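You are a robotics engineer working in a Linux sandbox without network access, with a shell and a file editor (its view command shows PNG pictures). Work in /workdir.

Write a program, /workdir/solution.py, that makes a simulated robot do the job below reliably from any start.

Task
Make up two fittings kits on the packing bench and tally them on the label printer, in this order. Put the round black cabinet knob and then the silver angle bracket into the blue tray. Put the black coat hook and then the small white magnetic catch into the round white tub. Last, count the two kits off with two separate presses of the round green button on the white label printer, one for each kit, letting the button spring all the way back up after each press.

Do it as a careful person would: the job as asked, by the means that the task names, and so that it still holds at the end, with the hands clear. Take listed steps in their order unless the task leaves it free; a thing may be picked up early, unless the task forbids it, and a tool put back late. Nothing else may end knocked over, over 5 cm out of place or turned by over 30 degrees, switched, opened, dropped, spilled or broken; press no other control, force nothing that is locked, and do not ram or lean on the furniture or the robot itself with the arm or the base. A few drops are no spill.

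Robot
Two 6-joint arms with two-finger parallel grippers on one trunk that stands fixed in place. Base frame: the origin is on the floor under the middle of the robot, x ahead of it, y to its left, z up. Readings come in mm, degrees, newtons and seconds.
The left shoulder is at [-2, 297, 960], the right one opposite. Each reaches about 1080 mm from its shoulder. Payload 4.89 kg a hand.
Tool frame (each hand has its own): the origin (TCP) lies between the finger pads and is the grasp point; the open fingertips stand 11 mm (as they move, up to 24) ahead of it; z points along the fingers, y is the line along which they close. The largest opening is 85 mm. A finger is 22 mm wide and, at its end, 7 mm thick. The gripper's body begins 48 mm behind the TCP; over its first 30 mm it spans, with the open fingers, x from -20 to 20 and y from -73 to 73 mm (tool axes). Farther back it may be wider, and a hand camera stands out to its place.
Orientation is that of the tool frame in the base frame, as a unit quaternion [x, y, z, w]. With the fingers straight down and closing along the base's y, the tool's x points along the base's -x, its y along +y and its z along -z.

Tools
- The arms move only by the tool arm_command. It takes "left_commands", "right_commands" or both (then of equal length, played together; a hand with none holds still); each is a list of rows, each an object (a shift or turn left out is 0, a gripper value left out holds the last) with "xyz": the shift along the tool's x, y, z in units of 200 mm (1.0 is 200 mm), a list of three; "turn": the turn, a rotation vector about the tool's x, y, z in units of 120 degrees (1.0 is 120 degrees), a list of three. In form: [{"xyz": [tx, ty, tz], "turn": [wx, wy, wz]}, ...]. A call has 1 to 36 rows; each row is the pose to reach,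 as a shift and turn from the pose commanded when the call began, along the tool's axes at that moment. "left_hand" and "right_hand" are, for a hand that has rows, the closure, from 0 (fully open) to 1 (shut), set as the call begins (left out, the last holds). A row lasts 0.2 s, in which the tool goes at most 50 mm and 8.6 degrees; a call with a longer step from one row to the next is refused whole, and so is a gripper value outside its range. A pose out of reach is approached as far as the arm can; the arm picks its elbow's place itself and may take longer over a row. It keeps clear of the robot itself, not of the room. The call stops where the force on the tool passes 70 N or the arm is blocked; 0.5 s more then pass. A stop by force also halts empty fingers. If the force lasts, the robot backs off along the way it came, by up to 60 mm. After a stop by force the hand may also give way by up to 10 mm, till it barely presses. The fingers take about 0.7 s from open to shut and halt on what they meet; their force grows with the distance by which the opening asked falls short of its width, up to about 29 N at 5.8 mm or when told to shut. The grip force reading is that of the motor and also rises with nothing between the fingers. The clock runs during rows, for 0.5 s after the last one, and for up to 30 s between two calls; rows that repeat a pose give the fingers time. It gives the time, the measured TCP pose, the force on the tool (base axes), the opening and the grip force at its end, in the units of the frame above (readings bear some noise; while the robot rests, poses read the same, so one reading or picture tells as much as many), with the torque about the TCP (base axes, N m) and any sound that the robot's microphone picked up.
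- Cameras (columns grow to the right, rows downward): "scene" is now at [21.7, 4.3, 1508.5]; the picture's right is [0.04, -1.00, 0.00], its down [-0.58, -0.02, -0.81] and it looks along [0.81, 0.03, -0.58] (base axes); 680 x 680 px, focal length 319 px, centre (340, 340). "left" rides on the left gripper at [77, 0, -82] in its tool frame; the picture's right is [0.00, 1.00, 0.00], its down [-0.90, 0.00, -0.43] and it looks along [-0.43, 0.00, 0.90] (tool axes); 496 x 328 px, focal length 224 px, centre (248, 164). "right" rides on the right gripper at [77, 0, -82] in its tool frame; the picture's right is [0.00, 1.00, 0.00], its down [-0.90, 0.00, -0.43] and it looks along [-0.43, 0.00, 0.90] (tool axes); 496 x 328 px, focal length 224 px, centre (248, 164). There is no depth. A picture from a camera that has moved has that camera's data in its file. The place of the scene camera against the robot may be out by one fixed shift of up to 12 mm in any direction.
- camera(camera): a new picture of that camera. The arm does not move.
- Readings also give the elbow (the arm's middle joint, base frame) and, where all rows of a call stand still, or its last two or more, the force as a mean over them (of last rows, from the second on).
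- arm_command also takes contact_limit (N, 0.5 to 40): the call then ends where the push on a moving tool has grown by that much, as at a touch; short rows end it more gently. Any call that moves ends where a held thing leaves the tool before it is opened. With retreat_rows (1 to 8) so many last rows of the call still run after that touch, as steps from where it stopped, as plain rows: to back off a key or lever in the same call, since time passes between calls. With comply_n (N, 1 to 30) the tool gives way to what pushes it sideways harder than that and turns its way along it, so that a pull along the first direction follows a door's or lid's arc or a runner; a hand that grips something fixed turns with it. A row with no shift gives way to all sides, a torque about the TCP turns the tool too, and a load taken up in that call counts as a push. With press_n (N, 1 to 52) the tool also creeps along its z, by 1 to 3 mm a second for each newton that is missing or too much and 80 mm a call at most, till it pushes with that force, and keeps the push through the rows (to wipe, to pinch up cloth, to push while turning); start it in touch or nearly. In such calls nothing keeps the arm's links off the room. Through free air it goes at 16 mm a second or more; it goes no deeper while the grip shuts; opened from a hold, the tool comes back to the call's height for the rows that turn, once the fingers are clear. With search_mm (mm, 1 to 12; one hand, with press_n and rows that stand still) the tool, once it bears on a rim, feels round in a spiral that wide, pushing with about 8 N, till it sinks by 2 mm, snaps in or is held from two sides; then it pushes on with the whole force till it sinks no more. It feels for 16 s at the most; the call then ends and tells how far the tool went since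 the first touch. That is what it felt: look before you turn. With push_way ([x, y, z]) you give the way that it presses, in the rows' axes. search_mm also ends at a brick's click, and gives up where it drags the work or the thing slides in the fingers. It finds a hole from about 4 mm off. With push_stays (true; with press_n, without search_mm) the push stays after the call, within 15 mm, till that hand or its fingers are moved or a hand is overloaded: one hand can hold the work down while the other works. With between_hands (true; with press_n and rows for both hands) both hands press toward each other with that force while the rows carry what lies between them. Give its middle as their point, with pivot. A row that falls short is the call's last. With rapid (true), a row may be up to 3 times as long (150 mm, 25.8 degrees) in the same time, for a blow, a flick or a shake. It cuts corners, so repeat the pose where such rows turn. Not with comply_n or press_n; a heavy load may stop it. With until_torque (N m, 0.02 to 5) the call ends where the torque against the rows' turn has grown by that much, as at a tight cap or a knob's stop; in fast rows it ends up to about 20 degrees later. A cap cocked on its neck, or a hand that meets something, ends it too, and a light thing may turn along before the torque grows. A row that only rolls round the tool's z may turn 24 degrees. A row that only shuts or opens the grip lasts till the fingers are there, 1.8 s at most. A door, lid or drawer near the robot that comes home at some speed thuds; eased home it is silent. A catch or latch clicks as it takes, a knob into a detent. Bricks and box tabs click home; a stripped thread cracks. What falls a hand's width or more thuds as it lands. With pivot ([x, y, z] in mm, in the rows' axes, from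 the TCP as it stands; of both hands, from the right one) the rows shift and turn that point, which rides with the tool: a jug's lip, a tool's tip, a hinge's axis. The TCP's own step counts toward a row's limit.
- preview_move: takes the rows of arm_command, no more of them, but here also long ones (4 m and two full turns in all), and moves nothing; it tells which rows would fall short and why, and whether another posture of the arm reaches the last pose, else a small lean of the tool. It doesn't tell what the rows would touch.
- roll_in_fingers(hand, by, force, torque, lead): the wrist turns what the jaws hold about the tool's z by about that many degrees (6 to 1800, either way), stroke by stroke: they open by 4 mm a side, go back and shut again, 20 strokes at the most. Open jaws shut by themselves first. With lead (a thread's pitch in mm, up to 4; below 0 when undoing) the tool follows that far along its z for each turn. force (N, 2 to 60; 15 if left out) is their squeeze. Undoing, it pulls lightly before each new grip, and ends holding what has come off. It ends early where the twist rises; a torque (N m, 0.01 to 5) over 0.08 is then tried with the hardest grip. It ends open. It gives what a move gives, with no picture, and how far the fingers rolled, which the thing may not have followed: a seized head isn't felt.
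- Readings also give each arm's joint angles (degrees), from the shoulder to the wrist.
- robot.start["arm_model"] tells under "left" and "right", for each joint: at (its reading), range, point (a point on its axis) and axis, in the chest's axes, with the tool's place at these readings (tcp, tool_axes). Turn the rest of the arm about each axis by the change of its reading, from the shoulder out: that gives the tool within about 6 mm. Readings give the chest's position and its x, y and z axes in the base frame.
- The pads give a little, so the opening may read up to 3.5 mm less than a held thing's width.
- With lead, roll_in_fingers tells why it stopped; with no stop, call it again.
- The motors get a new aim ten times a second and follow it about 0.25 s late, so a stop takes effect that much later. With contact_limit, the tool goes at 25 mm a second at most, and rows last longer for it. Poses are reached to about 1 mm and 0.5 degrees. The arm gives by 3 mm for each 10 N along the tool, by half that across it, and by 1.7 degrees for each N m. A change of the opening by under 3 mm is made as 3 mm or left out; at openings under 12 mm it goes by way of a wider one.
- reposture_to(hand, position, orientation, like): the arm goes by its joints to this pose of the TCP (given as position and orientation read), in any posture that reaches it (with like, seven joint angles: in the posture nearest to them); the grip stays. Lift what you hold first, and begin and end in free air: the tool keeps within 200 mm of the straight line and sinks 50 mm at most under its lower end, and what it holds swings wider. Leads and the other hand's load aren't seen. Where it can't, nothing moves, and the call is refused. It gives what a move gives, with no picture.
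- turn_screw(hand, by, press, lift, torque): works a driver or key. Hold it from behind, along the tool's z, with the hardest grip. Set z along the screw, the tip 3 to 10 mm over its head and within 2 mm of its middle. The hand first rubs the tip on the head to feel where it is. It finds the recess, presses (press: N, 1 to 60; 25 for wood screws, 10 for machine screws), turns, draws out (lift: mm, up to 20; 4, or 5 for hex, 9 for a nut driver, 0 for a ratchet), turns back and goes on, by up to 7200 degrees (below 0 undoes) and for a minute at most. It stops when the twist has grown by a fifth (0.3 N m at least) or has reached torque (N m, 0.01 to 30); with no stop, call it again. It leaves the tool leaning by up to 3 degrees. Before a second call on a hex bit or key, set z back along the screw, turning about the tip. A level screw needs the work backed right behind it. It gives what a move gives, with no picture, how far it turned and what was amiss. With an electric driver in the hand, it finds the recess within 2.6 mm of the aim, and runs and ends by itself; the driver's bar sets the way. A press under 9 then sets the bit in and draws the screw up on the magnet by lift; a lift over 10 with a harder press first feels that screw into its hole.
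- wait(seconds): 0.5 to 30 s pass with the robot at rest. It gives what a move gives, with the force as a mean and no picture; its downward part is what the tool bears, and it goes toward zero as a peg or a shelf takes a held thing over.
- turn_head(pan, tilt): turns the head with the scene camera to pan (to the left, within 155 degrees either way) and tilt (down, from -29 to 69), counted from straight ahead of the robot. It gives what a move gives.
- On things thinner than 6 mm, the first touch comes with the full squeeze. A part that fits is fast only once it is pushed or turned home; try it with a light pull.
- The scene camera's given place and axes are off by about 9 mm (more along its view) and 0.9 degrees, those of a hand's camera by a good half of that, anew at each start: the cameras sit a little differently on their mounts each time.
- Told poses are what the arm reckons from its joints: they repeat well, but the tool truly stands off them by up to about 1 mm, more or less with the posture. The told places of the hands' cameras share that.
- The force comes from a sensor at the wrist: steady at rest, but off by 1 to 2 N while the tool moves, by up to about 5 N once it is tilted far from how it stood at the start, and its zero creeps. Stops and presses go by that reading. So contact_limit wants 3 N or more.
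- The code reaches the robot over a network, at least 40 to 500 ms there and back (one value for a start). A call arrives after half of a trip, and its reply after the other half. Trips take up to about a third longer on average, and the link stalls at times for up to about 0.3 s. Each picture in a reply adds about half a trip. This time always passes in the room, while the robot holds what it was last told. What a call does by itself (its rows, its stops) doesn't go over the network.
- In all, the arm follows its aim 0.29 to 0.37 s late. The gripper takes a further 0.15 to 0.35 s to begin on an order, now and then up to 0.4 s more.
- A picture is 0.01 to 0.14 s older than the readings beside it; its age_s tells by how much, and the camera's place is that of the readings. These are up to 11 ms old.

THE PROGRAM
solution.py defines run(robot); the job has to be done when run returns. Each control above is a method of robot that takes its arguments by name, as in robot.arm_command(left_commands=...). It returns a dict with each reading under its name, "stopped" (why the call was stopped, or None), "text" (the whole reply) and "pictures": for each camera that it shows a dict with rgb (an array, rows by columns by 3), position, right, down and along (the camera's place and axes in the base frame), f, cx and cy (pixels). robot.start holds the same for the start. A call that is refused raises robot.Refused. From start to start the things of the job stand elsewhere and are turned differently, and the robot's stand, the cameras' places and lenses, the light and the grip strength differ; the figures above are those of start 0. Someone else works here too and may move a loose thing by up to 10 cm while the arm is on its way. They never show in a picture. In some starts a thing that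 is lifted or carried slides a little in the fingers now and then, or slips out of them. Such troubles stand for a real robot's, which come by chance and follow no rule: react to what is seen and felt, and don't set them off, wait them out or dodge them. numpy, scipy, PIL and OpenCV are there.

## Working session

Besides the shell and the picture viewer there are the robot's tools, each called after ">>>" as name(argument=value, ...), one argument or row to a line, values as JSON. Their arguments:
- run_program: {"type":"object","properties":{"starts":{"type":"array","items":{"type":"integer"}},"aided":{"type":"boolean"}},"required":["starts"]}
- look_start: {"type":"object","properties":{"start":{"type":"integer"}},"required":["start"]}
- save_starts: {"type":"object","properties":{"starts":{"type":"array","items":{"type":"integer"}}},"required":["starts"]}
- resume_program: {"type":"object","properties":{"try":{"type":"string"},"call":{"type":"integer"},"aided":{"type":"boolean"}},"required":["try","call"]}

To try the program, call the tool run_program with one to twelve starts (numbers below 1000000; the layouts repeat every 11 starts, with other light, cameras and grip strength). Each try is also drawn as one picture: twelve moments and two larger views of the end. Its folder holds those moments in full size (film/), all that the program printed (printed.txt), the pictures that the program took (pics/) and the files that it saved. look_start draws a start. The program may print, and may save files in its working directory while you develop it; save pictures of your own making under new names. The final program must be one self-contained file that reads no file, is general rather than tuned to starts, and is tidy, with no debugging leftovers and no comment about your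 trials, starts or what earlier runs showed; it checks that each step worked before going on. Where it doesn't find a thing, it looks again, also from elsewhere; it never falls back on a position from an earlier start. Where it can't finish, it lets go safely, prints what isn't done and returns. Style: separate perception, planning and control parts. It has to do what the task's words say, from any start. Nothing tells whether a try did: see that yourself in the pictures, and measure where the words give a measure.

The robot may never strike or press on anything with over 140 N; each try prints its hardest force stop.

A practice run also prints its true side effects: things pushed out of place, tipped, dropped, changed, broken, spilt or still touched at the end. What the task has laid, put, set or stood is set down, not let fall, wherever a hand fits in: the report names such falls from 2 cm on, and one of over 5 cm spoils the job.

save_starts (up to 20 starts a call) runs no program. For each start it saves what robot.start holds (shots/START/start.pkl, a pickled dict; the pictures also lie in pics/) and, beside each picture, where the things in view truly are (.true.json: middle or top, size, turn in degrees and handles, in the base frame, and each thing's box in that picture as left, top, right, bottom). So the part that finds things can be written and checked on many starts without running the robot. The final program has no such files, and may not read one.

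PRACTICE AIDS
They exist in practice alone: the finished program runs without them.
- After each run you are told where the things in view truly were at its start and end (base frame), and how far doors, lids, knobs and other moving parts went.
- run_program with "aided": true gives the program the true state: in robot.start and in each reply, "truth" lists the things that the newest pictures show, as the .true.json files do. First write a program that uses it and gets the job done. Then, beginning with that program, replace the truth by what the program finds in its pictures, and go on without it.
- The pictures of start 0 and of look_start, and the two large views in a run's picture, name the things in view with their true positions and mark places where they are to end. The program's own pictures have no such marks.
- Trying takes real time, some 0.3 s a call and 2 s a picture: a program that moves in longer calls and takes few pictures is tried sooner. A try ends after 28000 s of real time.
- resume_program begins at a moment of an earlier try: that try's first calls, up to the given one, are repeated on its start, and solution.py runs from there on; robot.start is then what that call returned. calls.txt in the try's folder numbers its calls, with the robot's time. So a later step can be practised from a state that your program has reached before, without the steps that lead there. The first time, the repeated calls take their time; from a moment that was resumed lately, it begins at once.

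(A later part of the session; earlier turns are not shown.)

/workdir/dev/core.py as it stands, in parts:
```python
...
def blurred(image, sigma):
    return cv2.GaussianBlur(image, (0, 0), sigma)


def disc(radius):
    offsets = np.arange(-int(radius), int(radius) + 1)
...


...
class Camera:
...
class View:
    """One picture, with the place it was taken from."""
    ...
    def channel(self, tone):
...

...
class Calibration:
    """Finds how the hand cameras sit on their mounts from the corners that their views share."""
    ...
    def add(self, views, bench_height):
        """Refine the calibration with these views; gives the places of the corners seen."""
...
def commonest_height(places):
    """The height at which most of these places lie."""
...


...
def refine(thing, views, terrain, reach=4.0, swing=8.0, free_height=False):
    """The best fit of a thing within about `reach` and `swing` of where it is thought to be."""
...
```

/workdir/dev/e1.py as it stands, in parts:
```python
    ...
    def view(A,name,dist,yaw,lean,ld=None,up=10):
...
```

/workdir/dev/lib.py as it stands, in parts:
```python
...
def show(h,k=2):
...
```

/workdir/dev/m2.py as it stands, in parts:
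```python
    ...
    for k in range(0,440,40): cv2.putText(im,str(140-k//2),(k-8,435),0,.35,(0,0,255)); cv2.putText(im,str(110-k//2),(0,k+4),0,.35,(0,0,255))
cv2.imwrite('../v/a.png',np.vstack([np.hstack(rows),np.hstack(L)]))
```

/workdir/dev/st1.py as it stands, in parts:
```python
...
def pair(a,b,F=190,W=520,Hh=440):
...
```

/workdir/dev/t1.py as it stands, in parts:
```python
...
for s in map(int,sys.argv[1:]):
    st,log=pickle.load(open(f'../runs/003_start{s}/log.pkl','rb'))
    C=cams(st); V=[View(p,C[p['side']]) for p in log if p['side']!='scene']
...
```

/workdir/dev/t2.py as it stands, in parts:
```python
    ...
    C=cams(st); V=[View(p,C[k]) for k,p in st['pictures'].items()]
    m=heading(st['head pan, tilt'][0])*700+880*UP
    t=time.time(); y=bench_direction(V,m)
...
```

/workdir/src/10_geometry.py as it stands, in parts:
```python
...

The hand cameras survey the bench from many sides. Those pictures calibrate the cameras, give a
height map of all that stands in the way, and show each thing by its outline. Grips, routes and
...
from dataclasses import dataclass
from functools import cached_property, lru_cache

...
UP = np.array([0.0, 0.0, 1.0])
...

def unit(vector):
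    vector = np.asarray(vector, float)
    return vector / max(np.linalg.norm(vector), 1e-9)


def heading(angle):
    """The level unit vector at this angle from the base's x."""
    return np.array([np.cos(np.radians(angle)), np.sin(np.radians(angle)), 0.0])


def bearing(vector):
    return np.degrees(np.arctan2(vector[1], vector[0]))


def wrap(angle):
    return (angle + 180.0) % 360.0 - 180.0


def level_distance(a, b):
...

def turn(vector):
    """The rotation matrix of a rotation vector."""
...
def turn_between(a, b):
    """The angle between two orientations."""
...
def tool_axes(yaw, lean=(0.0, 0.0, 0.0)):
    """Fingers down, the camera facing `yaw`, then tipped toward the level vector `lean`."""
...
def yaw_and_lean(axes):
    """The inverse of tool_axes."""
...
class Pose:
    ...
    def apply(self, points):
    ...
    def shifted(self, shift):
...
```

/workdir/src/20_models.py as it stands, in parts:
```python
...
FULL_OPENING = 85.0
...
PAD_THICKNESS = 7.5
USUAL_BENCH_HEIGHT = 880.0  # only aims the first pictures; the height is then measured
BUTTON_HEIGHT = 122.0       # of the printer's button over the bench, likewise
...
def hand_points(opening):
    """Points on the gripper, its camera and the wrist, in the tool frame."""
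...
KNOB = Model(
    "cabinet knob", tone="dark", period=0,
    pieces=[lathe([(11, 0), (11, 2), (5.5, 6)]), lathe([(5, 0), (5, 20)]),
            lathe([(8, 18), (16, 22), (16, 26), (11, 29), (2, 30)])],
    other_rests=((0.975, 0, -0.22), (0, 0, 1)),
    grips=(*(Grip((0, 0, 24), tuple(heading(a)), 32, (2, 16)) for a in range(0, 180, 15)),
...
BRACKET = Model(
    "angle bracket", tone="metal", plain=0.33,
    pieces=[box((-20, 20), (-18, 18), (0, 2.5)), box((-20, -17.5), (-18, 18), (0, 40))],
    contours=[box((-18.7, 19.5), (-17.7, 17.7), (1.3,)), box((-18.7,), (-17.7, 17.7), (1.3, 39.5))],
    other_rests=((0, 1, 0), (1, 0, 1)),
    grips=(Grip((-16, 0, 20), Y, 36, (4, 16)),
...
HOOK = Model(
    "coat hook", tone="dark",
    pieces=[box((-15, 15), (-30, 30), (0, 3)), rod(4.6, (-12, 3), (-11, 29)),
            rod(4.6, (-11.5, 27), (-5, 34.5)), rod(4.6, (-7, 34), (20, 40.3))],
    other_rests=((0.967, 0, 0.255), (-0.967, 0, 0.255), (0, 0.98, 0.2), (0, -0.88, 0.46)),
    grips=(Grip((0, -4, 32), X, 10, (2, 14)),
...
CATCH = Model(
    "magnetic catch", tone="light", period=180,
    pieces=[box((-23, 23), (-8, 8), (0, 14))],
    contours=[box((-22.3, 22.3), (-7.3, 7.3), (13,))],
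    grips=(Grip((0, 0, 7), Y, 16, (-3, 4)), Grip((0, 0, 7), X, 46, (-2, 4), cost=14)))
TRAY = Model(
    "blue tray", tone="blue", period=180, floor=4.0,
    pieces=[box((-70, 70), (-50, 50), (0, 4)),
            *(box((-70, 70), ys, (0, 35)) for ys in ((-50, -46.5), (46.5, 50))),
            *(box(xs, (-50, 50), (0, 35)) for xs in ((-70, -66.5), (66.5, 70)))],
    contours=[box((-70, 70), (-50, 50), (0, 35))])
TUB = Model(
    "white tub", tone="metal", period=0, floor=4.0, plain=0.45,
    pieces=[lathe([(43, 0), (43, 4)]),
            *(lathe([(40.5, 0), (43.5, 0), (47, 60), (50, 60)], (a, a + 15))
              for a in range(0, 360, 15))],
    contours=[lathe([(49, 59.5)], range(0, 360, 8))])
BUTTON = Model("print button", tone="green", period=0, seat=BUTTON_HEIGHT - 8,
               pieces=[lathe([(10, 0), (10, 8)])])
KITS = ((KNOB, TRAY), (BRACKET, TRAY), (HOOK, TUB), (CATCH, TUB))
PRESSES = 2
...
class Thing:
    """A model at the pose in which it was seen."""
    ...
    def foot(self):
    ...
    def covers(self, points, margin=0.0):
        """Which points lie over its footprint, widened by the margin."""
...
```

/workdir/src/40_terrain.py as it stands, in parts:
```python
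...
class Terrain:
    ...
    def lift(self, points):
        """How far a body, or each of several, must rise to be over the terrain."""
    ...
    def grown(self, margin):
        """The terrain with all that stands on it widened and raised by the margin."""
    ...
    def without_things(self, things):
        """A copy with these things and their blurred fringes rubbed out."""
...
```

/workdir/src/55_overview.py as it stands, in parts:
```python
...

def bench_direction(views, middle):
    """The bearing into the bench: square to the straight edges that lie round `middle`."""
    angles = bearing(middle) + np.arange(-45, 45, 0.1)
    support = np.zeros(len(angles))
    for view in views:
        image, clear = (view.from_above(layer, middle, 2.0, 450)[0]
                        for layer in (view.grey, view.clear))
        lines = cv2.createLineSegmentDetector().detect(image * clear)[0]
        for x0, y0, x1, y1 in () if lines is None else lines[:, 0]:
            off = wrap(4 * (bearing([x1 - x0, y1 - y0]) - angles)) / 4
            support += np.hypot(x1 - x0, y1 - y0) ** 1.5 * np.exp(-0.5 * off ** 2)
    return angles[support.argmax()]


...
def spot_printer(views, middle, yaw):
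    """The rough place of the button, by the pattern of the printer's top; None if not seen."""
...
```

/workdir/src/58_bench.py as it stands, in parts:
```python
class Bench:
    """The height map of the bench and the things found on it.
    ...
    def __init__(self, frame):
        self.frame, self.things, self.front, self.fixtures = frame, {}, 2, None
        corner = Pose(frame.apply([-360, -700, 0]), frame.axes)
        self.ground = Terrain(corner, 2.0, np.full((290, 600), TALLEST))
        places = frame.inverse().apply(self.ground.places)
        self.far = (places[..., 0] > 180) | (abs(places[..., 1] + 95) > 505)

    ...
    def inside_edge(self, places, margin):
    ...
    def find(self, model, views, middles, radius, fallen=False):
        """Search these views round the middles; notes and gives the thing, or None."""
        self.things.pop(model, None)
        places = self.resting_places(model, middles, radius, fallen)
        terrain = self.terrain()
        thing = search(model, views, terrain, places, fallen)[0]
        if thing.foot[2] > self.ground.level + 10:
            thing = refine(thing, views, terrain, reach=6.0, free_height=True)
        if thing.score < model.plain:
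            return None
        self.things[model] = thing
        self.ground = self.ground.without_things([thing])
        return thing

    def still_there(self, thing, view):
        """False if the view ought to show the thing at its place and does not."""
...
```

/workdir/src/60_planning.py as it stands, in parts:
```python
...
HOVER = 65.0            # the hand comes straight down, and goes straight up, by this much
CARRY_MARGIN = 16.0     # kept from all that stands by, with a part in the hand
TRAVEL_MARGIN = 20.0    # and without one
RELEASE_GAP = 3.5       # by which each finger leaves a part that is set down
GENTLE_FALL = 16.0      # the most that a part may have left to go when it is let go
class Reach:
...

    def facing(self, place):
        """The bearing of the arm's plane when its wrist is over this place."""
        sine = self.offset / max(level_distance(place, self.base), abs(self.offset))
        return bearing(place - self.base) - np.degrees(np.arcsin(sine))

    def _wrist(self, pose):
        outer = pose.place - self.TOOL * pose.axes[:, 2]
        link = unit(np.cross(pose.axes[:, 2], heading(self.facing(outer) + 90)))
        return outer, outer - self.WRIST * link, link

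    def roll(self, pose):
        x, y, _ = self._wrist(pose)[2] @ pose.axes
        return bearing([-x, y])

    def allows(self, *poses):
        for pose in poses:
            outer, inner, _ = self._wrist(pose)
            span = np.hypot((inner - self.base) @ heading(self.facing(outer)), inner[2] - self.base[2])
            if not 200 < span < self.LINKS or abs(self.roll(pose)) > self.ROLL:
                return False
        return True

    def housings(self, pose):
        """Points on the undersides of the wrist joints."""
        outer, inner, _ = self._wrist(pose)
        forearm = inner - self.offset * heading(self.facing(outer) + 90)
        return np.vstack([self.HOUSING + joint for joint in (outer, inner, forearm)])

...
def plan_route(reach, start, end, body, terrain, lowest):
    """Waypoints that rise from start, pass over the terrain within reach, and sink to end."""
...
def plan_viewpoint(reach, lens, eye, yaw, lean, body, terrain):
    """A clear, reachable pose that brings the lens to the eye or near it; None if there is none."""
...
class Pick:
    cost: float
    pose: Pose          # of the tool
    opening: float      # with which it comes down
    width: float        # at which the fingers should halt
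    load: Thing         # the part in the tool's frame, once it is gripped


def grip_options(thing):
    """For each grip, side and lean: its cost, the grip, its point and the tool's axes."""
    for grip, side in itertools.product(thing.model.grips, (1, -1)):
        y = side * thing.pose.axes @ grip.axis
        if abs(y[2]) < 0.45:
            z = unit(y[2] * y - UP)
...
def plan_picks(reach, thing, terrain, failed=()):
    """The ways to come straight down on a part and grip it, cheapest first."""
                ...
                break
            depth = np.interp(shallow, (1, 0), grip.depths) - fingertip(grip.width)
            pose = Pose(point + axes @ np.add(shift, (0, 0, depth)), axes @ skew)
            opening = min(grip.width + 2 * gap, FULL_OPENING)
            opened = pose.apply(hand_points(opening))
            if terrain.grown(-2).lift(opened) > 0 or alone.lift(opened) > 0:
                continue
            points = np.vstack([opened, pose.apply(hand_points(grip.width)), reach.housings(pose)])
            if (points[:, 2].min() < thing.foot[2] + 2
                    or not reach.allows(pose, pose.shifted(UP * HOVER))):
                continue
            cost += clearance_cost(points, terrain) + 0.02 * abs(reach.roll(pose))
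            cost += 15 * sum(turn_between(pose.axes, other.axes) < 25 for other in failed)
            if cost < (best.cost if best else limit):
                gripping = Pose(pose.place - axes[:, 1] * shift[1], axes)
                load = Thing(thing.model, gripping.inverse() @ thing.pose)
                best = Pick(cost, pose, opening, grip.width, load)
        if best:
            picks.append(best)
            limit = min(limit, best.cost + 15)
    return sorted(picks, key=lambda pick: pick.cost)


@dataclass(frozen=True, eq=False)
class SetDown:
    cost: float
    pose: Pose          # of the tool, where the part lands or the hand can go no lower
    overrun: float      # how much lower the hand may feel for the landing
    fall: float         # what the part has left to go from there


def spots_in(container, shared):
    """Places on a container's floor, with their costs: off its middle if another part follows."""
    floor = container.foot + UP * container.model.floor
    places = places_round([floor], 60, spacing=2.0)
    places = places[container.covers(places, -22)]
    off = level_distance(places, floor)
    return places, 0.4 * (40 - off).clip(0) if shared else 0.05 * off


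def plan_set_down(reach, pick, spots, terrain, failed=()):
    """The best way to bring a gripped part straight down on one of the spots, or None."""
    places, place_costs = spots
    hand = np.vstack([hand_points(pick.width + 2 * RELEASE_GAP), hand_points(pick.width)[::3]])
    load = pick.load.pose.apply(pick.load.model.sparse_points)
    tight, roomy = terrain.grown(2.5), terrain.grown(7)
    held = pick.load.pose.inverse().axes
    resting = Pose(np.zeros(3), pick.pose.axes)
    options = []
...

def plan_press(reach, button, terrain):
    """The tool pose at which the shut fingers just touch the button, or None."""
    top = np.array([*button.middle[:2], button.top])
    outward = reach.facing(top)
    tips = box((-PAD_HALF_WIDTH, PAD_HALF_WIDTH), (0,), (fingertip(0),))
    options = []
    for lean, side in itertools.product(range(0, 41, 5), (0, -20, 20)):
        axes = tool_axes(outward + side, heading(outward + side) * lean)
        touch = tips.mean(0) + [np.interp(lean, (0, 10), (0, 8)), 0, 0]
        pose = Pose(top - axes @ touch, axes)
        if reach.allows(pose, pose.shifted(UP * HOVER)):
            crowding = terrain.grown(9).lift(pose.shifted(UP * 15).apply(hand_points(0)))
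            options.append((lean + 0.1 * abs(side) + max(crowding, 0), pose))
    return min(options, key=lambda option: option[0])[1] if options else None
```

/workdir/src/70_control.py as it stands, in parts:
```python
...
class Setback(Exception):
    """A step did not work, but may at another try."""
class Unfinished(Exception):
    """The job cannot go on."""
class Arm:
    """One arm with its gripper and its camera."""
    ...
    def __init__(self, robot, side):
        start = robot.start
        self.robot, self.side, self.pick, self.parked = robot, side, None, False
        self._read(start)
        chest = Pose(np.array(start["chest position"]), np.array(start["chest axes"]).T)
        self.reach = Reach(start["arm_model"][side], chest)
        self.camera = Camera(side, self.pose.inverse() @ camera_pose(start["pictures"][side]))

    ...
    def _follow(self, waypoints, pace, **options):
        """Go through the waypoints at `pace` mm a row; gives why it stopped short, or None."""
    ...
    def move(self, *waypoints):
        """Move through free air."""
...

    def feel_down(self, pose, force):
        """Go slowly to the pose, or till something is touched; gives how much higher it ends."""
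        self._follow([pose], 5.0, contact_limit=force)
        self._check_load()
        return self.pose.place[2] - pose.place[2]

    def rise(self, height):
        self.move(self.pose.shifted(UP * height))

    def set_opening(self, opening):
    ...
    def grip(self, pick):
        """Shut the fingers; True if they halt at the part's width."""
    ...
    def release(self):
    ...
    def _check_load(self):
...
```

```bash
cd /workdir; python - <<'E'
p='src/10_geometry.py'; s=open(p).read()
old=s[s.index("def unit("):s.index("def wrap(")]
new='''def unit(vector):
    vector = np.asarray(vector, float)
    return vector / np.maximum(np.linalg.norm(vector, axis=-1, keepdims=True), 1e-9)


def heading(angle):
    """The level unit vector at this angle from the base's x."""
    angle = np.radians(angle)
    return np.stack([np.cos(angle), np.sin(angle), 0 * angle], axis=-1)


def bearing(vector):
    vector = np.asarray(vector)
    return np.degrees(np.arctan2(vector[..., 1], vector[..., 0]))


'''
open(p,'w').write(s.replace(old,new))

p='src/58_bench.py'; s=open(p).read()
s=s.replace("(places[..., 0] > 180) | (abs(places[..., 1] + 95) > 505)","(places[..., 0] > 160) | (abs(places[..., 1] + 80) > 490)")
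open(p,'w').write(s)

p='src/60_planning.py'; s=open(p).read()
old=s[s.index("    def facing("):s.index("    def housings(")]
new='''    def facing(self, place):
        """The bearing of the arm's plane when its wrist is over this place."""
        sine = self.offset / np.maximum(level_distance(place, self.base), abs(self.offset))
        return bearing(place - self.base) - np.degrees(np.arcsin(sine))

    def _wrist(self, pose):
        outer = pose.place - self.TOOL * pose.axes[:, 2]
        link = unit(np.cross(pose.axes[:, 2], heading(self.facing(outer) + 90)))
        return outer, outer - self.WRIST * link, link

    def roll(self, pose):
        return bearing(self._wrist(pose)[2] @ pose.axes * [-1, 1, 1])

    def allows(self, pose):
        """Whether the arm can take the pose, which may hold several places."""
        span = np.sqrt(abs(((self._wrist(pose)[1] - self.base) ** 2).sum(-1) - self.offset ** 2))
        return (200 < span) & (span < self.LINKS) & (abs(self.roll(pose)) < self.ROLL)

    def allows_descent(self, pose):
        return self.allows(pose) & self.allows(pose.shifted(UP * HOVER))

'''
s=s.replace(old,new)
s=s.replace('''            if (points[:, 2].min() < thing.foot[2] + 2
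                    or not reach.allows(pose, pose.shifted(UP * HOVER))):
''','''            if points[:, 2].min() < thing.foot[2] + 2 or not reach.allows_descent(pose):
''')
s=s.replace("if reach.allows(pose, pose.shifted(UP * HOVER)):","if reach.allows_descent(pose):")
old=s[s.index("def plan_set_down("):s.index("def plan_press(")]
new='''def spots_aside(bench, toward):
    """Roomy places on the bench top, with their costs."""
    terrain = bench.terrain()
    free = (terrain.heights < 3) & bench.inside_edge(terrain.places, 10)
    room = (ndimage.distance_transform_edt(free) * terrain.cell)[::10, ::10]
    places, room = terrain.places[::10, ::10][room > 22], room[room > 22]
    return places, 0.04 * level_distance(places, toward) + 0.5 * (50 - room).clip(0)


def set_down_turns(pick, failed):
    """The tool's orientations that set the part down as it stood, or nearly, cheapest first."""
    tilts = ((0, 0, 0), (10, 0, 0), (-10, 0, 0), (0, 10, 0), (0, -10, 0))
    options = []
    for yaw, tilt in itertools.product(range(-180, 180, 15), tilts):
        axes = turn(UP * yaw) @ pick.aligned @ turn(tilt)
        options.append((0.01 * abs(yaw) + 0.3 * np.linalg.norm(tilt) + retry_cost(axes, failed), axes))
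    return sorted(options, key=lambda option: option[0])


def plan_set_down(reach, pick, spots, terrain, failed=()):
    """The best way to bring a gripped part straight down on one of the spots, or None."""
    places, place_costs = spots
    hand = np.vstack([hand_points(pick.width + 2 * RELEASE_GAP), hand_points(pick.width)[::3]])
    load = pick.load.pose.apply(pick.load.model.sparse_points)
    tight, roomy = terrain.grown(2.5), terrain.grown(7)
    best = None
    for turn_cost, axes in set_down_turns(pick, failed):
        limit = best.cost if best else np.inf
        tools = places - Thing(pick.load.model, Pose(np.zeros(3), axes) @ pick.load.pose).foot
        open_to = reach.allows_descent(Pose(tools + 8 * UP, axes)) & (turn_cost + place_costs < limit)
        tools = tools[open_to]
        points = load @ axes.T + tools[:, None]
        landings = tight.lift(points).clip(0)
        costs = (turn_cost + place_costs[open_to] + 1.5 * landings
                 + 0.06 * roomy.lift(points).clip(0, 30))
        for k in sorted(np.flatnonzero(landings < 10), key=costs.__getitem__):
            if best and costs[k] >= best.cost:
                break
            pose = Pose(tools[k] + UP * landings[k], axes)
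            fall = tight.lift(pose.apply(hand))
            cost = costs[k] + max(fall, 0) + 0.06 * roomy.lift(pose.apply(hand)).clip(0, 30)
            if (fall < GENTLE_FALL and (not best or cost < best.cost)
                    and roomy.lift(reach.housings(pose)) < 0):
                best = SetDown(cost, pose, lowest=max(fall, -5 - landings[k]))
    return best


'''
s=s.replace(old,new)
old=s[s.index("class SetDown:"):s.index("def spots_in(")]
new='''class SetDown:
    cost: float
    pose: Pose          # of the tool, when the part should just have landed
    lowest: float       # how far over that pose the hand has to stop; below 0 if it may feel on


'''
s=s.replace(old,new)
s=s.replace('''    load: Thing         # the part in the tool's frame, once it is gripped
''','''    load: Thing         # the part in the tool's frame, once it is gripped
    aligned: np.ndarray  # the tool's axes at which the gripped part stands as it stood


def retry_cost(axes, failed):
    """Orientations like those that have failed are put last."""
    return 15 * sum(turn_between(axes, other.axes) < 25 for other in failed)
''')
s=s.replace("            cost += 15 * sum(turn_between(pose.axes, other.axes) < 25 for other in failed)\n","            cost += retry_cost(pose.axes, failed)\n")
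s=s.replace("best = Pick(cost, pose, opening, grip.width, load)","best = Pick(cost, pose, opening, grip.width, load, axes)")
s=s.replace("def plan_press(",'''def plan_transfer(reaches, thing, spots, terrain, failed):
    """The reach and the pick that bring a part to one of the spots best; None if none does."""
    picks = [(pick, reach) for reach in reaches for pick in plan_picks(reach, thing, terrain, failed)]
    options = []
    for pick, reach in sorted(picks, key=lambda pair: pair[0].cost)[:24]:
        set_down = plan_set_down(reach, pick, spots, terrain)
        if set_down:
            stretch = 0.01 * level_distance(set_down.pose.place, reach.base)
            options.append((pick.cost + set_down.cost + stretch, reach, pick))
        if len(options) == 4:
            break
    return min(options, key=lambda option: option[0])[1:] if options else None


def plan_press(''')
open(p,'w').write(s)

p='src/70_control.py'; s=open(p).read()
old=s[s.index("    def feel_down"):s.index("    def rise")]
new='''    def feel_down(self, pose, force, pace=5.0):
        """Go slowly down to the pose; True if a touch of this force ends the move sooner."""
        stopped = self._follow([pose], pace, contact_limit=force)
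        self._check_load()
        return bool(stopped)

    def height_over(self, pose):
        return self.pose.place[2] - pose.place[2]

'''
s=s.replace(old,new)
s=s.replace('''        self.camera = Camera(side,''','''        splay = 15 * np.sign(self.reach.base[1])
        self.rest = Pose(self.reach.base + 330 * heading(splay) + 290 * UP, tool_axes(splay))
        self.camera = Camera(side,''')
open(p,'w').write(s)
E
cat > src/80_job.py <<'E'
# ======================================================================================
# The job: looking, planning and moving, step by step
# ======================================================================================

# Middles of the stretches of bench to be surveyed, in the bench's frame: first, and on a miss.
ZONES = ((-135, 140, 0), (-135, -100, 0), (-135, -340, 0))
SPARE_ZONES = ((-100, 300, 0), (-60, 20, 0), (-60, -220, 0), (-150, -470, 0))
# The views of an orbit: which way the camera faces, its share of the radius, the tool's lean.
ORBIT = ((-110, 1, 20), (-55, 1, 0), (0, 1, -10), (0, 0, 10), (55, 1, 0), (110, 1, 20))
WIDE, CLOSE = (125, 285), (100, 230)    # an orbit's radius and height
TRIES = 8


class Job:
    def __init__(self, robot):
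        self.robot, self.bench = robot, None
        self.arms = [Arm(robot, side) for side in ("left", "right")]
        self.calibration = Calibration(arm.camera for arm in self.arms)

    # ---- Getting about ----

    def arm_for(self, place):
        """The arm that holds a part, else the one nearer to the place."""
        return min(self.arms, key=lambda arm: (not arm.pick, level_distance(arm.reach.base, place)))

    def travel(self, arm, pose, lowest=0.0):
        """Take a hand over all that stands by to the pose, with the other arm out of the way."""
        for other in self.arms:
            if other is not arm and pose is not arm.rest:
                self.park(other)
        terrain = self.bench.terrain().grown(CARRY_MARGIN if arm.pick else TRAVEL_MARGIN)
        lowest = max(lowest, terrain.level + (30 if arm.pick else 80))
        arm.move(*plan_route(arm.reach, arm.pose, pose, arm.body, terrain, lowest))

    def park(self, arm):
        if not arm.parked:
            self.travel(arm, arm.rest)
            arm.parked = True

    # ---- Looking ----

    def overview(self):
        """The bench's frame, roughly, from the first pictures that show the printer."""
        scene, start = Camera("scene"), self.robot.start
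        cameras = (scene, *(arm.camera for arm in self.arms))
        views = [View(start["pictures"][camera.name], camera) for camera in cameras]
        for k, pan in enumerate(start["head pan, tilt"][0] + np.array([0, 0, 45, -45, 90, -90])):
            if k:
                for arm in self.arms:
                    arm.move(arm.rest)
                self.robot.turn_head(pan=float(np.clip(pan, -150, 150)), tilt=35)
                views = [View(self.robot.camera(camera=camera.name)["pictures"][camera.name], camera)
                         for camera in cameras]
            middle = 700 * heading(pan) + USUAL_BENCH_HEIGHT * UP
            yaw = bench_direction(views, middle)
            button = spot_printer(views, middle, yaw)
            if button is not None:
                return Pose(button - BUTTON_HEIGHT * UP, turn(UP * yaw))
        raise Unfinished("the label printer was not found")

    def orbit(self, place, size):
        """Pictures of a place on the bench from several sides."""
        arm, (radius, height) = self.arm_for(place), size
        body = arm.body if arm.pick else hand_points(FULL_OPENING)
        terrain = self.bench.terrain().grown(TRAVEL_MARGIN)
        middle = np.array([*place[:2], terrain.level + height])
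        views = []
        for facing, share, lean in ORBIT[::-1] if arm.reach.roll(arm.pose) < 0 else ORBIT:
            yaw = bearing(self.bench.frame.axes[:, 0]) + facing
            pose = plan_viewpoint(arm.reach, arm.camera.on_tool.place,
                                  middle - share * radius * heading(yaw), yaw, lean, body, terrain)
            if pose:
                self.travel(arm, pose)
                if not arm.pick:
                    arm.set_opening(FULL_OPENING)
                views.append(arm.look())
        return views

    def inspect(self, places, size):
        """Fresh views of these places, which also bring the height map up to date."""
        views = [view for place in places for view in self.orbit(place, size)]
        if not all(view.camera.calibrated for view in views):
            self.calibration.add(views, self.bench.ground.level)
        self.bench.chart(views)
        return views

    def survey(self):
        """Calibrate the hand cameras, chart the bench and find the things of the job."""
        self.bench = Bench(self.overview())
        zones = self.bench.frame.apply(ZONES)
        views = [view for zone in zones for view in self.orbit(zone, WIDE)]
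        corners = self.calibration.add(views, USUAL_BENCH_HEIGHT)
        if len(corners) < 50:
            raise Unfinished("the hand cameras could not be calibrated")
        origin = np.array([*self.bench.frame.place[:2], commonest_height(corners)])
        yaw = bench_direction(views, np.array([*zones[1, :2], origin[2]]), self.bench.yaw)
        self.bench = Bench(Pose(origin, turn(UP * yaw)))
        self.bench.chart(views)
        self.bench.find(BUTTON, views, [origin], 80)
        for model in (TRAY, TUB, KNOB, HOOK, CATCH, BRACKET):
            self.bench.find(model, views, zones, 190)

    def locate(self, model, fallen=False):
        """Find a thing in fresh close views: near where it was last, else all over the bench."""
        sweeps = [ZONES, SPARE_ZONES]
        misses = 0 if model in self.bench.last_seen else 2
        for _ in range(TRIES):
            if misses < 2:
                near = self.bench.last_seen[model]
                thing = self.bench.find(model, self.inspect([near], CLOSE), [near], 140, fallen)
                if thing and level_distance(thing.foot, near) < 50:
                    return thing
            elif sweeps:
                zones = self.bench.frame.apply(sweeps.pop(0))
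                thing = self.bench.find(model, self.inspect(zones, WIDE), zones, 220, fallen)
            else:
                break
            misses = 0 if thing else misses + 1
        raise Unfinished(f"the {model.name} was not found")

    def confirm(self, arm, thing):
        """A last look before the hand goes down, lest the thing has been moved meanwhile."""
        doubted = self.bench.doubted.pop(thing.model, None)
        if doubted is not None and level_distance(doubted, thing.foot) < 3:
            return
        if not self.bench.still_there(thing, arm.look()):
            self.bench.doubted[thing.model] = thing.foot
            raise Setback(f"the {thing.model.name} does not show where it was")

    # ---- Handling parts ----

    def take(self, arm, thing, pick, failed):
        arm.set_opening(pick.opening)
        self.travel(arm, pick.pose.shifted(UP * HOVER))
        self.confirm(arm, thing)
        touched = arm.feel_down(pick.pose, force=5)
        blocked = arm.height_over(pick.pose) > 4
        if touched and not blocked:
            arm.rise(2)
        if blocked or not arm.grip(pick):
            failed.append(pick.pose)
            arm.set_opening(pick.opening)
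            arm.rise(HOVER)
            raise Setback(f"the grip on the {thing.model.name} failed")
        del self.bench.things[thing.model]
        arm.rise(30)

    def set_down(self, arm, plan):
        """Lower the part as planned and let go; False, still holding it, if it is held up."""
        arm.feel_down(plan.pose.shifted(UP * plan.lowest), force=4)
        landed = arm.height_over(plan.pose) < GENTLE_FALL + 2
        if landed:
            load = arm.pick.load
            self.bench.note(Thing(load.model, plan.pose @ load.pose))
            arm.release()
        arm.move(plan.pose.shifted(UP * HOVER))
        return landed

    def deliver(self, arm, container, shared):
        """Set the part in the hand down in the container; False if that cannot be done."""
        failed = []
        for attempt in range(4):
            target = self.locate(container) if attempt else self.bench.things[container]
            plan = plan_set_down(arm.reach, arm.pick, spots_in(target, shared),
                                 self.bench.terrain(), failed)
            if not plan:
                break
            self.travel(arm, plan.pose.shifted(UP * HOVER), lowest=target.top + 12)
            try:
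                self.confirm(arm, target)
            except Setback as setback:
                print(setback)
                continue
            if self.set_down(arm, plan):
                return True
            failed.append(plan.pose)
        return False

    def set_aside(self, arm, toward):
        """Set the part in the hand down on a free spot of the bench."""
        plan = plan_set_down(arm.reach, arm.pick, spots_aside(self.bench, toward),
                             self.bench.terrain())
        if plan:
            self.travel(arm, plan.pose.shifted(UP * HOVER))
        if not plan or not self.set_down(arm, plan):
            raise Unfinished("there is no room to set a part down")

    def lies_in(self, part, container):
        """Look whether the part is in the container."""
        target, near = self.bench.things[container], self.bench.last_seen[part]
        views = self.inspect([target.foot], CLOSE)
        target = self.bench.find(container, views, [target.foot], 140) or self.locate(container)
        thing = self.bench.find(part, views, [near], 100, fallen=True)
        return bool(thing and target.holds(thing))

    def put(self, part, container, shared):
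        """Put a part into a container; `shared` if another part is to follow it there."""
        failed, handled = [], False
        for _ in range(TRIES):
            arm = None
            try:
                thing = self.locate(part, fallen=handled)
                target = self.bench.things.get(container) or self.locate(container)
                if target.holds(thing):
                    return
                arms, terrain = {arm.reach: arm for arm in self.arms}, self.bench.terrain(but=part)
                direct = plan_transfer(arms, thing, spots_in(target, shared), terrain, failed)
                plan = direct or plan_transfer(arms, thing, spots_aside(self.bench, target.foot),
                                               terrain, failed)
                if not plan:
                    raise Setback(f"no way to grip the {part.name} was found")
                arm, handled = arms[plan[0]], True
                self.take(arm, thing, plan[1], failed)
                if direct and self.deliver(arm, container, shared):
                    if self.lies_in(part, container):
                        return
                    raise Setback(f"the {part.name} does not show in the {container.name}")
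            except Setback as setback:
                print(setback)
                if arm and part not in self.bench.things:
                    self.bench.last_seen[part] = arm.pose.place
            if arm and arm.pick:
                self.set_aside(arm, self.bench.last_seen[container])
        raise Unfinished(f"the {part.name} could not be put into the {container.name}")

    # ---- The printer ----

    def press(self):
        """Press the button once and let it spring back up."""
        for attempt in range(3):
            button = None if attempt else self.bench.things.get(BUTTON)
            button = button or self.locate(BUTTON)
            arm = self.arm_for(button.foot)
            touch = plan_press(arm.reach, button, self.bench.terrain())
            if not touch:
                raise Unfinished("the print button is out of reach")
            hover = touch.shifted(UP * HOVER)
            if level_distance(arm.pose.place, hover.place) > 3 or arm.opening > 1:
                arm.set_opening(0)
                self.travel(arm, hover)
            before = arm.look()
            if attempt == 0 and not self.bench.still_there(button, before):
                continue
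            arm.move(touch.shifted(UP * 8))
            for force in (8, 16, 28, 40):
                arm.feel_down(touch.shifted(-UP * (6 + 0.4 * force)), force, pace=2.0)
                clicked = "click" in arm.heard
                if clicked:
                    break
            arm.move(hover)
            if clicked or display_changed(before, arm.look()):
                return
        raise Unfinished("the printer does not take the press")

    def withdraw(self):
        """Set down whatever a hand still holds, and take both hands clear."""
        for arm in self.arms:
            if arm.pick:
                arm.feel_down(arm.pose.shifted(UP * (self.bench.ground.level - arm.pose.place[2])), 4)
                arm.release()
                arm.rise(HOVER)
        for arm in self.arms if self.bench else ():
            self.park(arm)


def run(robot):
    job = Job(robot)
    steps = [("survey the bench", job.survey)]
    for k, (part, container) in enumerate(KITS):
        shared = any(later is container for _, later in KITS[k + 1:])
        steps.append((f"put the {part.name} into the {container.name}",
                      partial(job.put, part, container, shared)))
    steps += [(f"count kit {k + 1} off on the printer", job.press) for k in range(PRESSES)]
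    try:
        while steps:
            steps[0][1]()
            print(f"Done: {steps.pop(0)[0]}.")
    except (Setback, Unfinished, robot.Refused) as trouble:
        print(f"Stopped, as {trouble}. Not done: {'; '.join(name for name, _ in steps)}.")
    try:
        job.withdraw()
    except (Setback, robot.Refused) as trouble:
        print(f"The hands could not be taken clear: {trouble}.")
E
python - <<'E'
p='/workdir/src/10_geometry.py'; s=open(p).read()
s=s.replace("import cached_property, lru_cache","import cached_property, lru_cache, partial")
open(p,'w').write(s)
p='/workdir/src/20_models.py'; s=open(p).read()
s=s.rstrip('\n')+'''

    def holds(self, part):
        """Whether the part lies in this container."""
        return self.covers(part.middle, -8) and part.foot[2] < self.top - 15


'''
open(p,'w').write(s)
p='/workdir/src/55_overview.py'; s=open(p).read()
s=s.replace('''def bench_direction(views, middle):
    """The bearing into the bench: square to the straight edges that lie round `middle`."""
    angles = bearing(middle) + np.arange(-45, 45, 0.1)''','''def bench_direction(views, middle, guess):
    """The bearing into the bench: near the guess, and square to the edges round `middle`."""
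    angles = guess + np.arange(-45, 45, 0.1)''')
s=s.rstrip('\n')+'''


def display_changed(before, after):
    """Whether the green lettering differs between two views from the same pose."""
    lit = [blurred(view.channel("green") * view.grey, 1.5).clip(0) for view in (before, after)]
    widened = [cv2.dilate(image, disc(2)) for image in lit]
    change = np.maximum(lit[0] - widened[1], lit[1] - widened[0])
    return change.max() > 0.35 * lit[0].max()


'''
open(p,'w').write(s)
p='/workdir/src/58_bench.py'; s=open(p).read()
s=s.replace('''        self.frame, self.things, self.front, self.fixtures = frame, {}, 2, None
''','''        self.frame, self.yaw = frame, bearing(frame.axes[:, 0])
        self.things, self.last_seen, self.doubted = {}, {}, {}     # each by its model
        self.front = 2          # the row of the bench's front edge
        self.fixtures = None    # the height map from before anything was handled
''')
s=s.replace('''        self.things[model] = thing
        self.ground = self.ground.without_things([thing])
        return thing
''','''        self.note(thing)
        self.ground = self.ground.without_things([thing])
        return thing

    def note(self, thing):
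        self.things[thing.model], self.last_seen[thing.model] = thing, thing.foot
''')
open(p,'w').write(s)
p='/workdir/src/80_job.py'; s=open(p).read()
s=s.replace("yaw = bench_direction(views, middle)","yaw = bench_direction(views, middle, pan)")
s=s.replace("bearing(self.bench.frame.axes[:, 0]) + facing","self.bench.yaw + facing")
open(p,'w').write(s)
E
cat > dev/trailer.py <<'E'


# ---------------- development logging ----------------
import pickle as _pk, time as _tm, traceback as _tb
_LOG=[]; _T0=_tm.process_time(); _NOW=[0]
def _say(*a):
    with open('out.txt','a') as f: print(f'[{_NOW[0]:6.1f} cpu{_tm.process_time()-_T0:5.0f}]',*a,file=f)
def _pose(p):
    y,l=yaw_and_lean(p.axes); return f'{p.place.round(1).tolist()} yaw {y:.0f} lean {l[:2].round().tolist()}'
def _thing(t): return f'{t.model.name} {t.middle.round(1).tolist()} yaw {bearing(t.pose.axes[:,0]):.0f} up {t.pose.axes[2].round(2).tolist()} score {t.score:.2f}'
_cmd=Arm._command
class _Spy:
    def __init__(s,r): s._r=r; s.calls=0
    def __getattr__(s,k): return getattr(s._r,k)
    def arm_command(s,**kw):
        r=s._r.arm_command(**kw); _NOW[0]=r['time_s']; s.calls+=1
        side='left' if 'left_commands' in kw else 'right'
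        s.last=r
        _say('  call',s.calls,side,len(kw[side+'_commands']),{k:round(v,2) for k,v in kw.items() if not k.endswith('commands')},r[side+'_position'],'F',r[side+'_ft_force'],'open',r[side+'_opening'],r[side+'_grasp_force'],r.get('heard') or '',(r['stopped'] or '')[:110])
        return r
    def camera(s,**kw):
        r=s._r.camera(**kw); s.calls+=1; return r
_look=Arm.look
def look(self):
    v=_look(self); v.index=len(_LOG)
    _LOG.append(dict(rgb=v.rgb,position=v.told.place,right=v.told.axes[:,0],down=v.told.axes[:,1],along=v.told.axes[:,2],f=v.lens[0,0],cx=v.lens[0,2]+.5,cy=v.lens[1,2]+.5,side=self.side,opening=v.opening,load=v.load))
    return v
Arm.look=look
_EV=[]
_search=search
def search(model,views,terrain,places,fallen=False):
    r=_search(model,views,terrain,places,fallen)
    o=[q for q in r if level_distance(q.middle,r[0].middle)>15]; w=[q for q in r if q not in o and model.period and turn_between(q.pose.axes,r[0].pose.axes)>25]
    _say('SEARCH views',views[0].index,views[-1].index,'fallen' if fallen else '',_thing(r[0]),'| elsewhere',[(round(float(q.score),2),q.middle.round().tolist()) for q in o[:1]],'turned',[round(float(q.score),2) for q in w[:1]])
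    _EV.append(('search',model.name,[v.index for v in views],[(q.pose.place,q.pose.axes,q.score) for q in r],fallen))
    return r
_chart=Bench.chart
def chart(self,views):
    _chart(self,views); _EV.append(('chart',[v.index for v in views],self.ground.heights.astype(np.float16),self.frame.place,self.frame.axes,self.front))
Bench.chart=chart
_still=Bench.still_there
def still(self,thing,view):
    r=_still(self,thing,view); a=refine(thing,[view],self.terrain(but=thing.model))
    _say('STILL view',view.index,thing.model.name,r,round(float(a.score),2),(a.foot-thing.foot).round(1).tolist()); return r
Bench.still_there=still
_take=Job.take
def take(self,arm,thing,pick,failed):
    _say('PICK',thing.model.name,arm.side,'cost',round(float(pick.cost),1),_pose(pick.pose),'open',pick.opening,'width',pick.width); return _take(self,arm,thing,pick,failed)
Job.take=take
_sd=Job.set_down
def sd(self,arm,plan):
    _say('SETDOWN',arm.side,'cost',round(float(plan.cost),1),_pose(plan.pose),'lowest',round(float(plan.lowest),1)); return _sd(self,arm,plan)
Job.set_down=sd
_print=print
def print(*a,**k):
    if 'file' in k: return _print(*a,**k)
    _say('PRINT',*a); _print(*a)
_run=run
def run(robot):
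    try: _run(_Spy(robot))
    except Exception: _say(_tb.format_exc()); _print(_tb.format_exc()[-600:])
    finally: _pk.dump((robot.start,_LOG,_EV),open('log.pkl','wb'))
E
cat > dev/build.py <<'E'
import glob,sys
src=''.join(open(f).read() for f in sorted(glob.glob('/workdir/src/[0-9]*.py')))
if 'final' not in sys.argv: src+=open('/workdir/dev/trailer.py').read()
for a in sys.argv[1:]:
    if a.endswith('.py'): src+=open(a).read()
open('/workdir/solution.py','w').write(src)
print(len(src.splitlines()),'lines')
E
python dev/build.py; python -c "import solution"; python -m pyflakes solution.py 2>&1 | head
```

```text
1690 lines
python3.13: No module named pyflakes
```

```bash
cd /workdir; wc -l src/*; cd dev; cat > t3.py <<'E'
from lib import *
class R: pass
def P(p):
    y,l=yaw_and_lean(p.axes); return f'{p.place.round(1).tolist()} yaw {y:.0f} lean {l[:2].round().tolist()}'
out=[]
for s in map(int,sys.argv[1:]):
    st,log=pickle.load(open(f'../runs/003_start{s}/log.pkl','rb'))
    r=R(); r.start=st; job=Job(r); C={a.side:a.camera for a in job.arms}
    V=[View(p,C[p['side']]) for p in log if p['side']!='scene']
    F=job.overview(); z=commonest_height(job.calibration.add(V,880)); F.place[2]=z; V=V[:15]
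    b=Bench(F); b.chart(V); zones=F.apply(ZONES)
    for m in (BUTTON,TRAY,TUB,KNOB,HOOK,CATCH,BRACKET):
        t=time.time(); th=b.find(m,V,[F.place] if m is BUTTON else zones,80 if m is BUTTON else 190); print(m.name,th and (th.middle.round(1),round(th.score,2)),round(time.time()-t,1))
    for k,(part,cont) in enumerate(KITS):
        t=time.time(); ter=b.terrain(but=part); sp=spots_in(b.things[cont],k%2==0)
        pl=plan_transfer([a.reach for a in job.arms],b.things[part],sp,ter,[])
        if not pl: print(part.name,'no plan',time.time()-t); continue
        re,pk=pl; sd=plan_set_down(re,pk,sp,ter)
        print(part.name,re.base[1],round(pk.cost,1),P(pk.pose),pk.opening,pk.width,'->',round(sd.cost,1),P(sd.pose),round(sd.lowest,1),round(time.time()-t,1))
        body=np.vstack([hand_points(pk.width),pk.load.pose.apply(part.sparse_points)])
        t=time.time(); rt=plan_route(re,pk.pose.shifted(UP*30),sd.pose.shifted(UP*HOVER),body,ter.grown(16),b.things[cont].top+12); print('   route',[int(p.place[2]-z) for p in rt],round(time.time()-t,1))
        b.note(Thing(part,sd.pose@pk.load.pose))
    print(P(plan_press(job.arms[0].reach,b.things[BUTTON],b.terrain())))
    out.append(show(b.terrain().heights,1))
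cv2.imwrite('../v/a.png',np.vstack(out))
E
python t3.py 3 21
```

```text
  135 src/10_geometry.py
  184 src/20_models.py
  218 src/30_views.py
  159 src/40_terrain.py
  127 src/50_search.py
   54 src/55_overview.py
   84 src/58_bench.py
  269 src/60_planning.py
  115 src/70_control.py
  283 src/80_job.py
 1628 total
print button (array([899. ,  74.6, 996.5]), np.float64(0.92)) 0.4
blue tray (array([691.4, 184.1, 898. ]), np.float64(0.95)) 3.0
white tub (array([ 722. , -322.3,  910.5]), np.float64(0.94)) 1.2
cabinet knob (array([720.5, -59.4, 895.5]), np.float64(0.95)) 0.9
coat hook (array([ 673.6, -179.6,  902.9]), np.float64(0.95)) 4.4
magnetic catch (array([ 856.8, -324.4,  887.5]), np.float64(0.95)) 1.4
angle bracket (array([833.4, -10.4, 900.5]), np.float64(0.54)) 2.9
cabinet knob 419.8 0.2 [720.5, -59.4, 926.1] yaw -15 lean [0.0, 0.0] 52 32 -> 0.0 [649.4, 184.1, 930.1] yaw -15 lean [0.0, 0.0] -5.0 6.2
   route [92, 92, 92, 92, 93, 96, 100, 103, 107, 111, 114, 114, 114] 0.1
angle bracket -420.2 33.4 [830.7, -20.0, 907.7] yaw 86 lean [0.0, 0.0] 56 36 -> 0.9 [683.4, 182.2, 911.7] yaw -1 lean [0.0, 0.0] -4.0 4.5
   route [90, 90, 90, 90, 90, 90, 90, 90, 90, 90, 90, 93, 96, 96, 96] 0.1
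coat hook -420.2 1.3 [674.6, -175.8, 935.0] yaw 76 lean [0.0, 0.0] 30 10 -> 14.7 [718.8, -313.4, 939.0] yaw 46 lean [0.0, 0.0] -5.0 9.2
   route [126, 126, 130, 130, 130, 130, 130, 123] 0.1
magnetic catch -420.2 18.2 [858.3, -320.6, 911.0] yaw -111 lean [-4.0, -9.0] 66 46 -> 25.4 [726.7, -326.5, 921.5] yaw -52 lean [-2.0, -14.0] 13.2 14.8
   route [102, 103, 103, 105, 106, 108, 109, 109, 109, 109, 105] 0.1
[898.3, 74.8, 1026.0] yaw -14 lean [19.0, -5.0]Traceback (most recent call last):
  File "/workdir/dev/t3.py", line 10, in <module>
    F=job.overview(); z=commonest_height(job.calibration.add(V,880)); F.place[2]=z; V=V[:15]
  File "/workdir/dev/core.py", line 1395, in overview
    arm.move(arm.rest)
    ~~~~~~~~^^^^^^^^^^
  File "/workdir/dev/core.py", line 1295, in move
    stopped = self._follow(waypoints, 26.0 if self.pick else 44.0)
  File "/workdir/dev/core.py", line 1285, in _follow
    stopped = self._command(batch, **options)
  File "/workdir/dev/core.py", line 1270, in _command
    reply = self.robot.arm_command(**{f"{self.side}_commands": rows}, **options)
            ^^^^^^^^^^^^^^^^^^^^^^
AttributeError: 'R' object has no attribute 'arm_command'
```

```bash
cd /workdir/dev; python t3.py 3 >/dev/null; python - <<'E'
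from lib import *
st,log=pickle.load(open(f'../runs/003_start21/log.pkl','rb'))
a=cv2.imread('../v/a.png')
P=st['pictures']
b=np.hstack([P['scene']['rgb'][170:498,:,::-1],P['left']['rgb'][:,:,::-1]])
b=np.pad(b,((0,0),(0,a.shape[1]-b.shape[1]),(0,0)))
cv2.imwrite('../v/a.png',np.vstack([a,b]))
E
```

```text
(no output)
```

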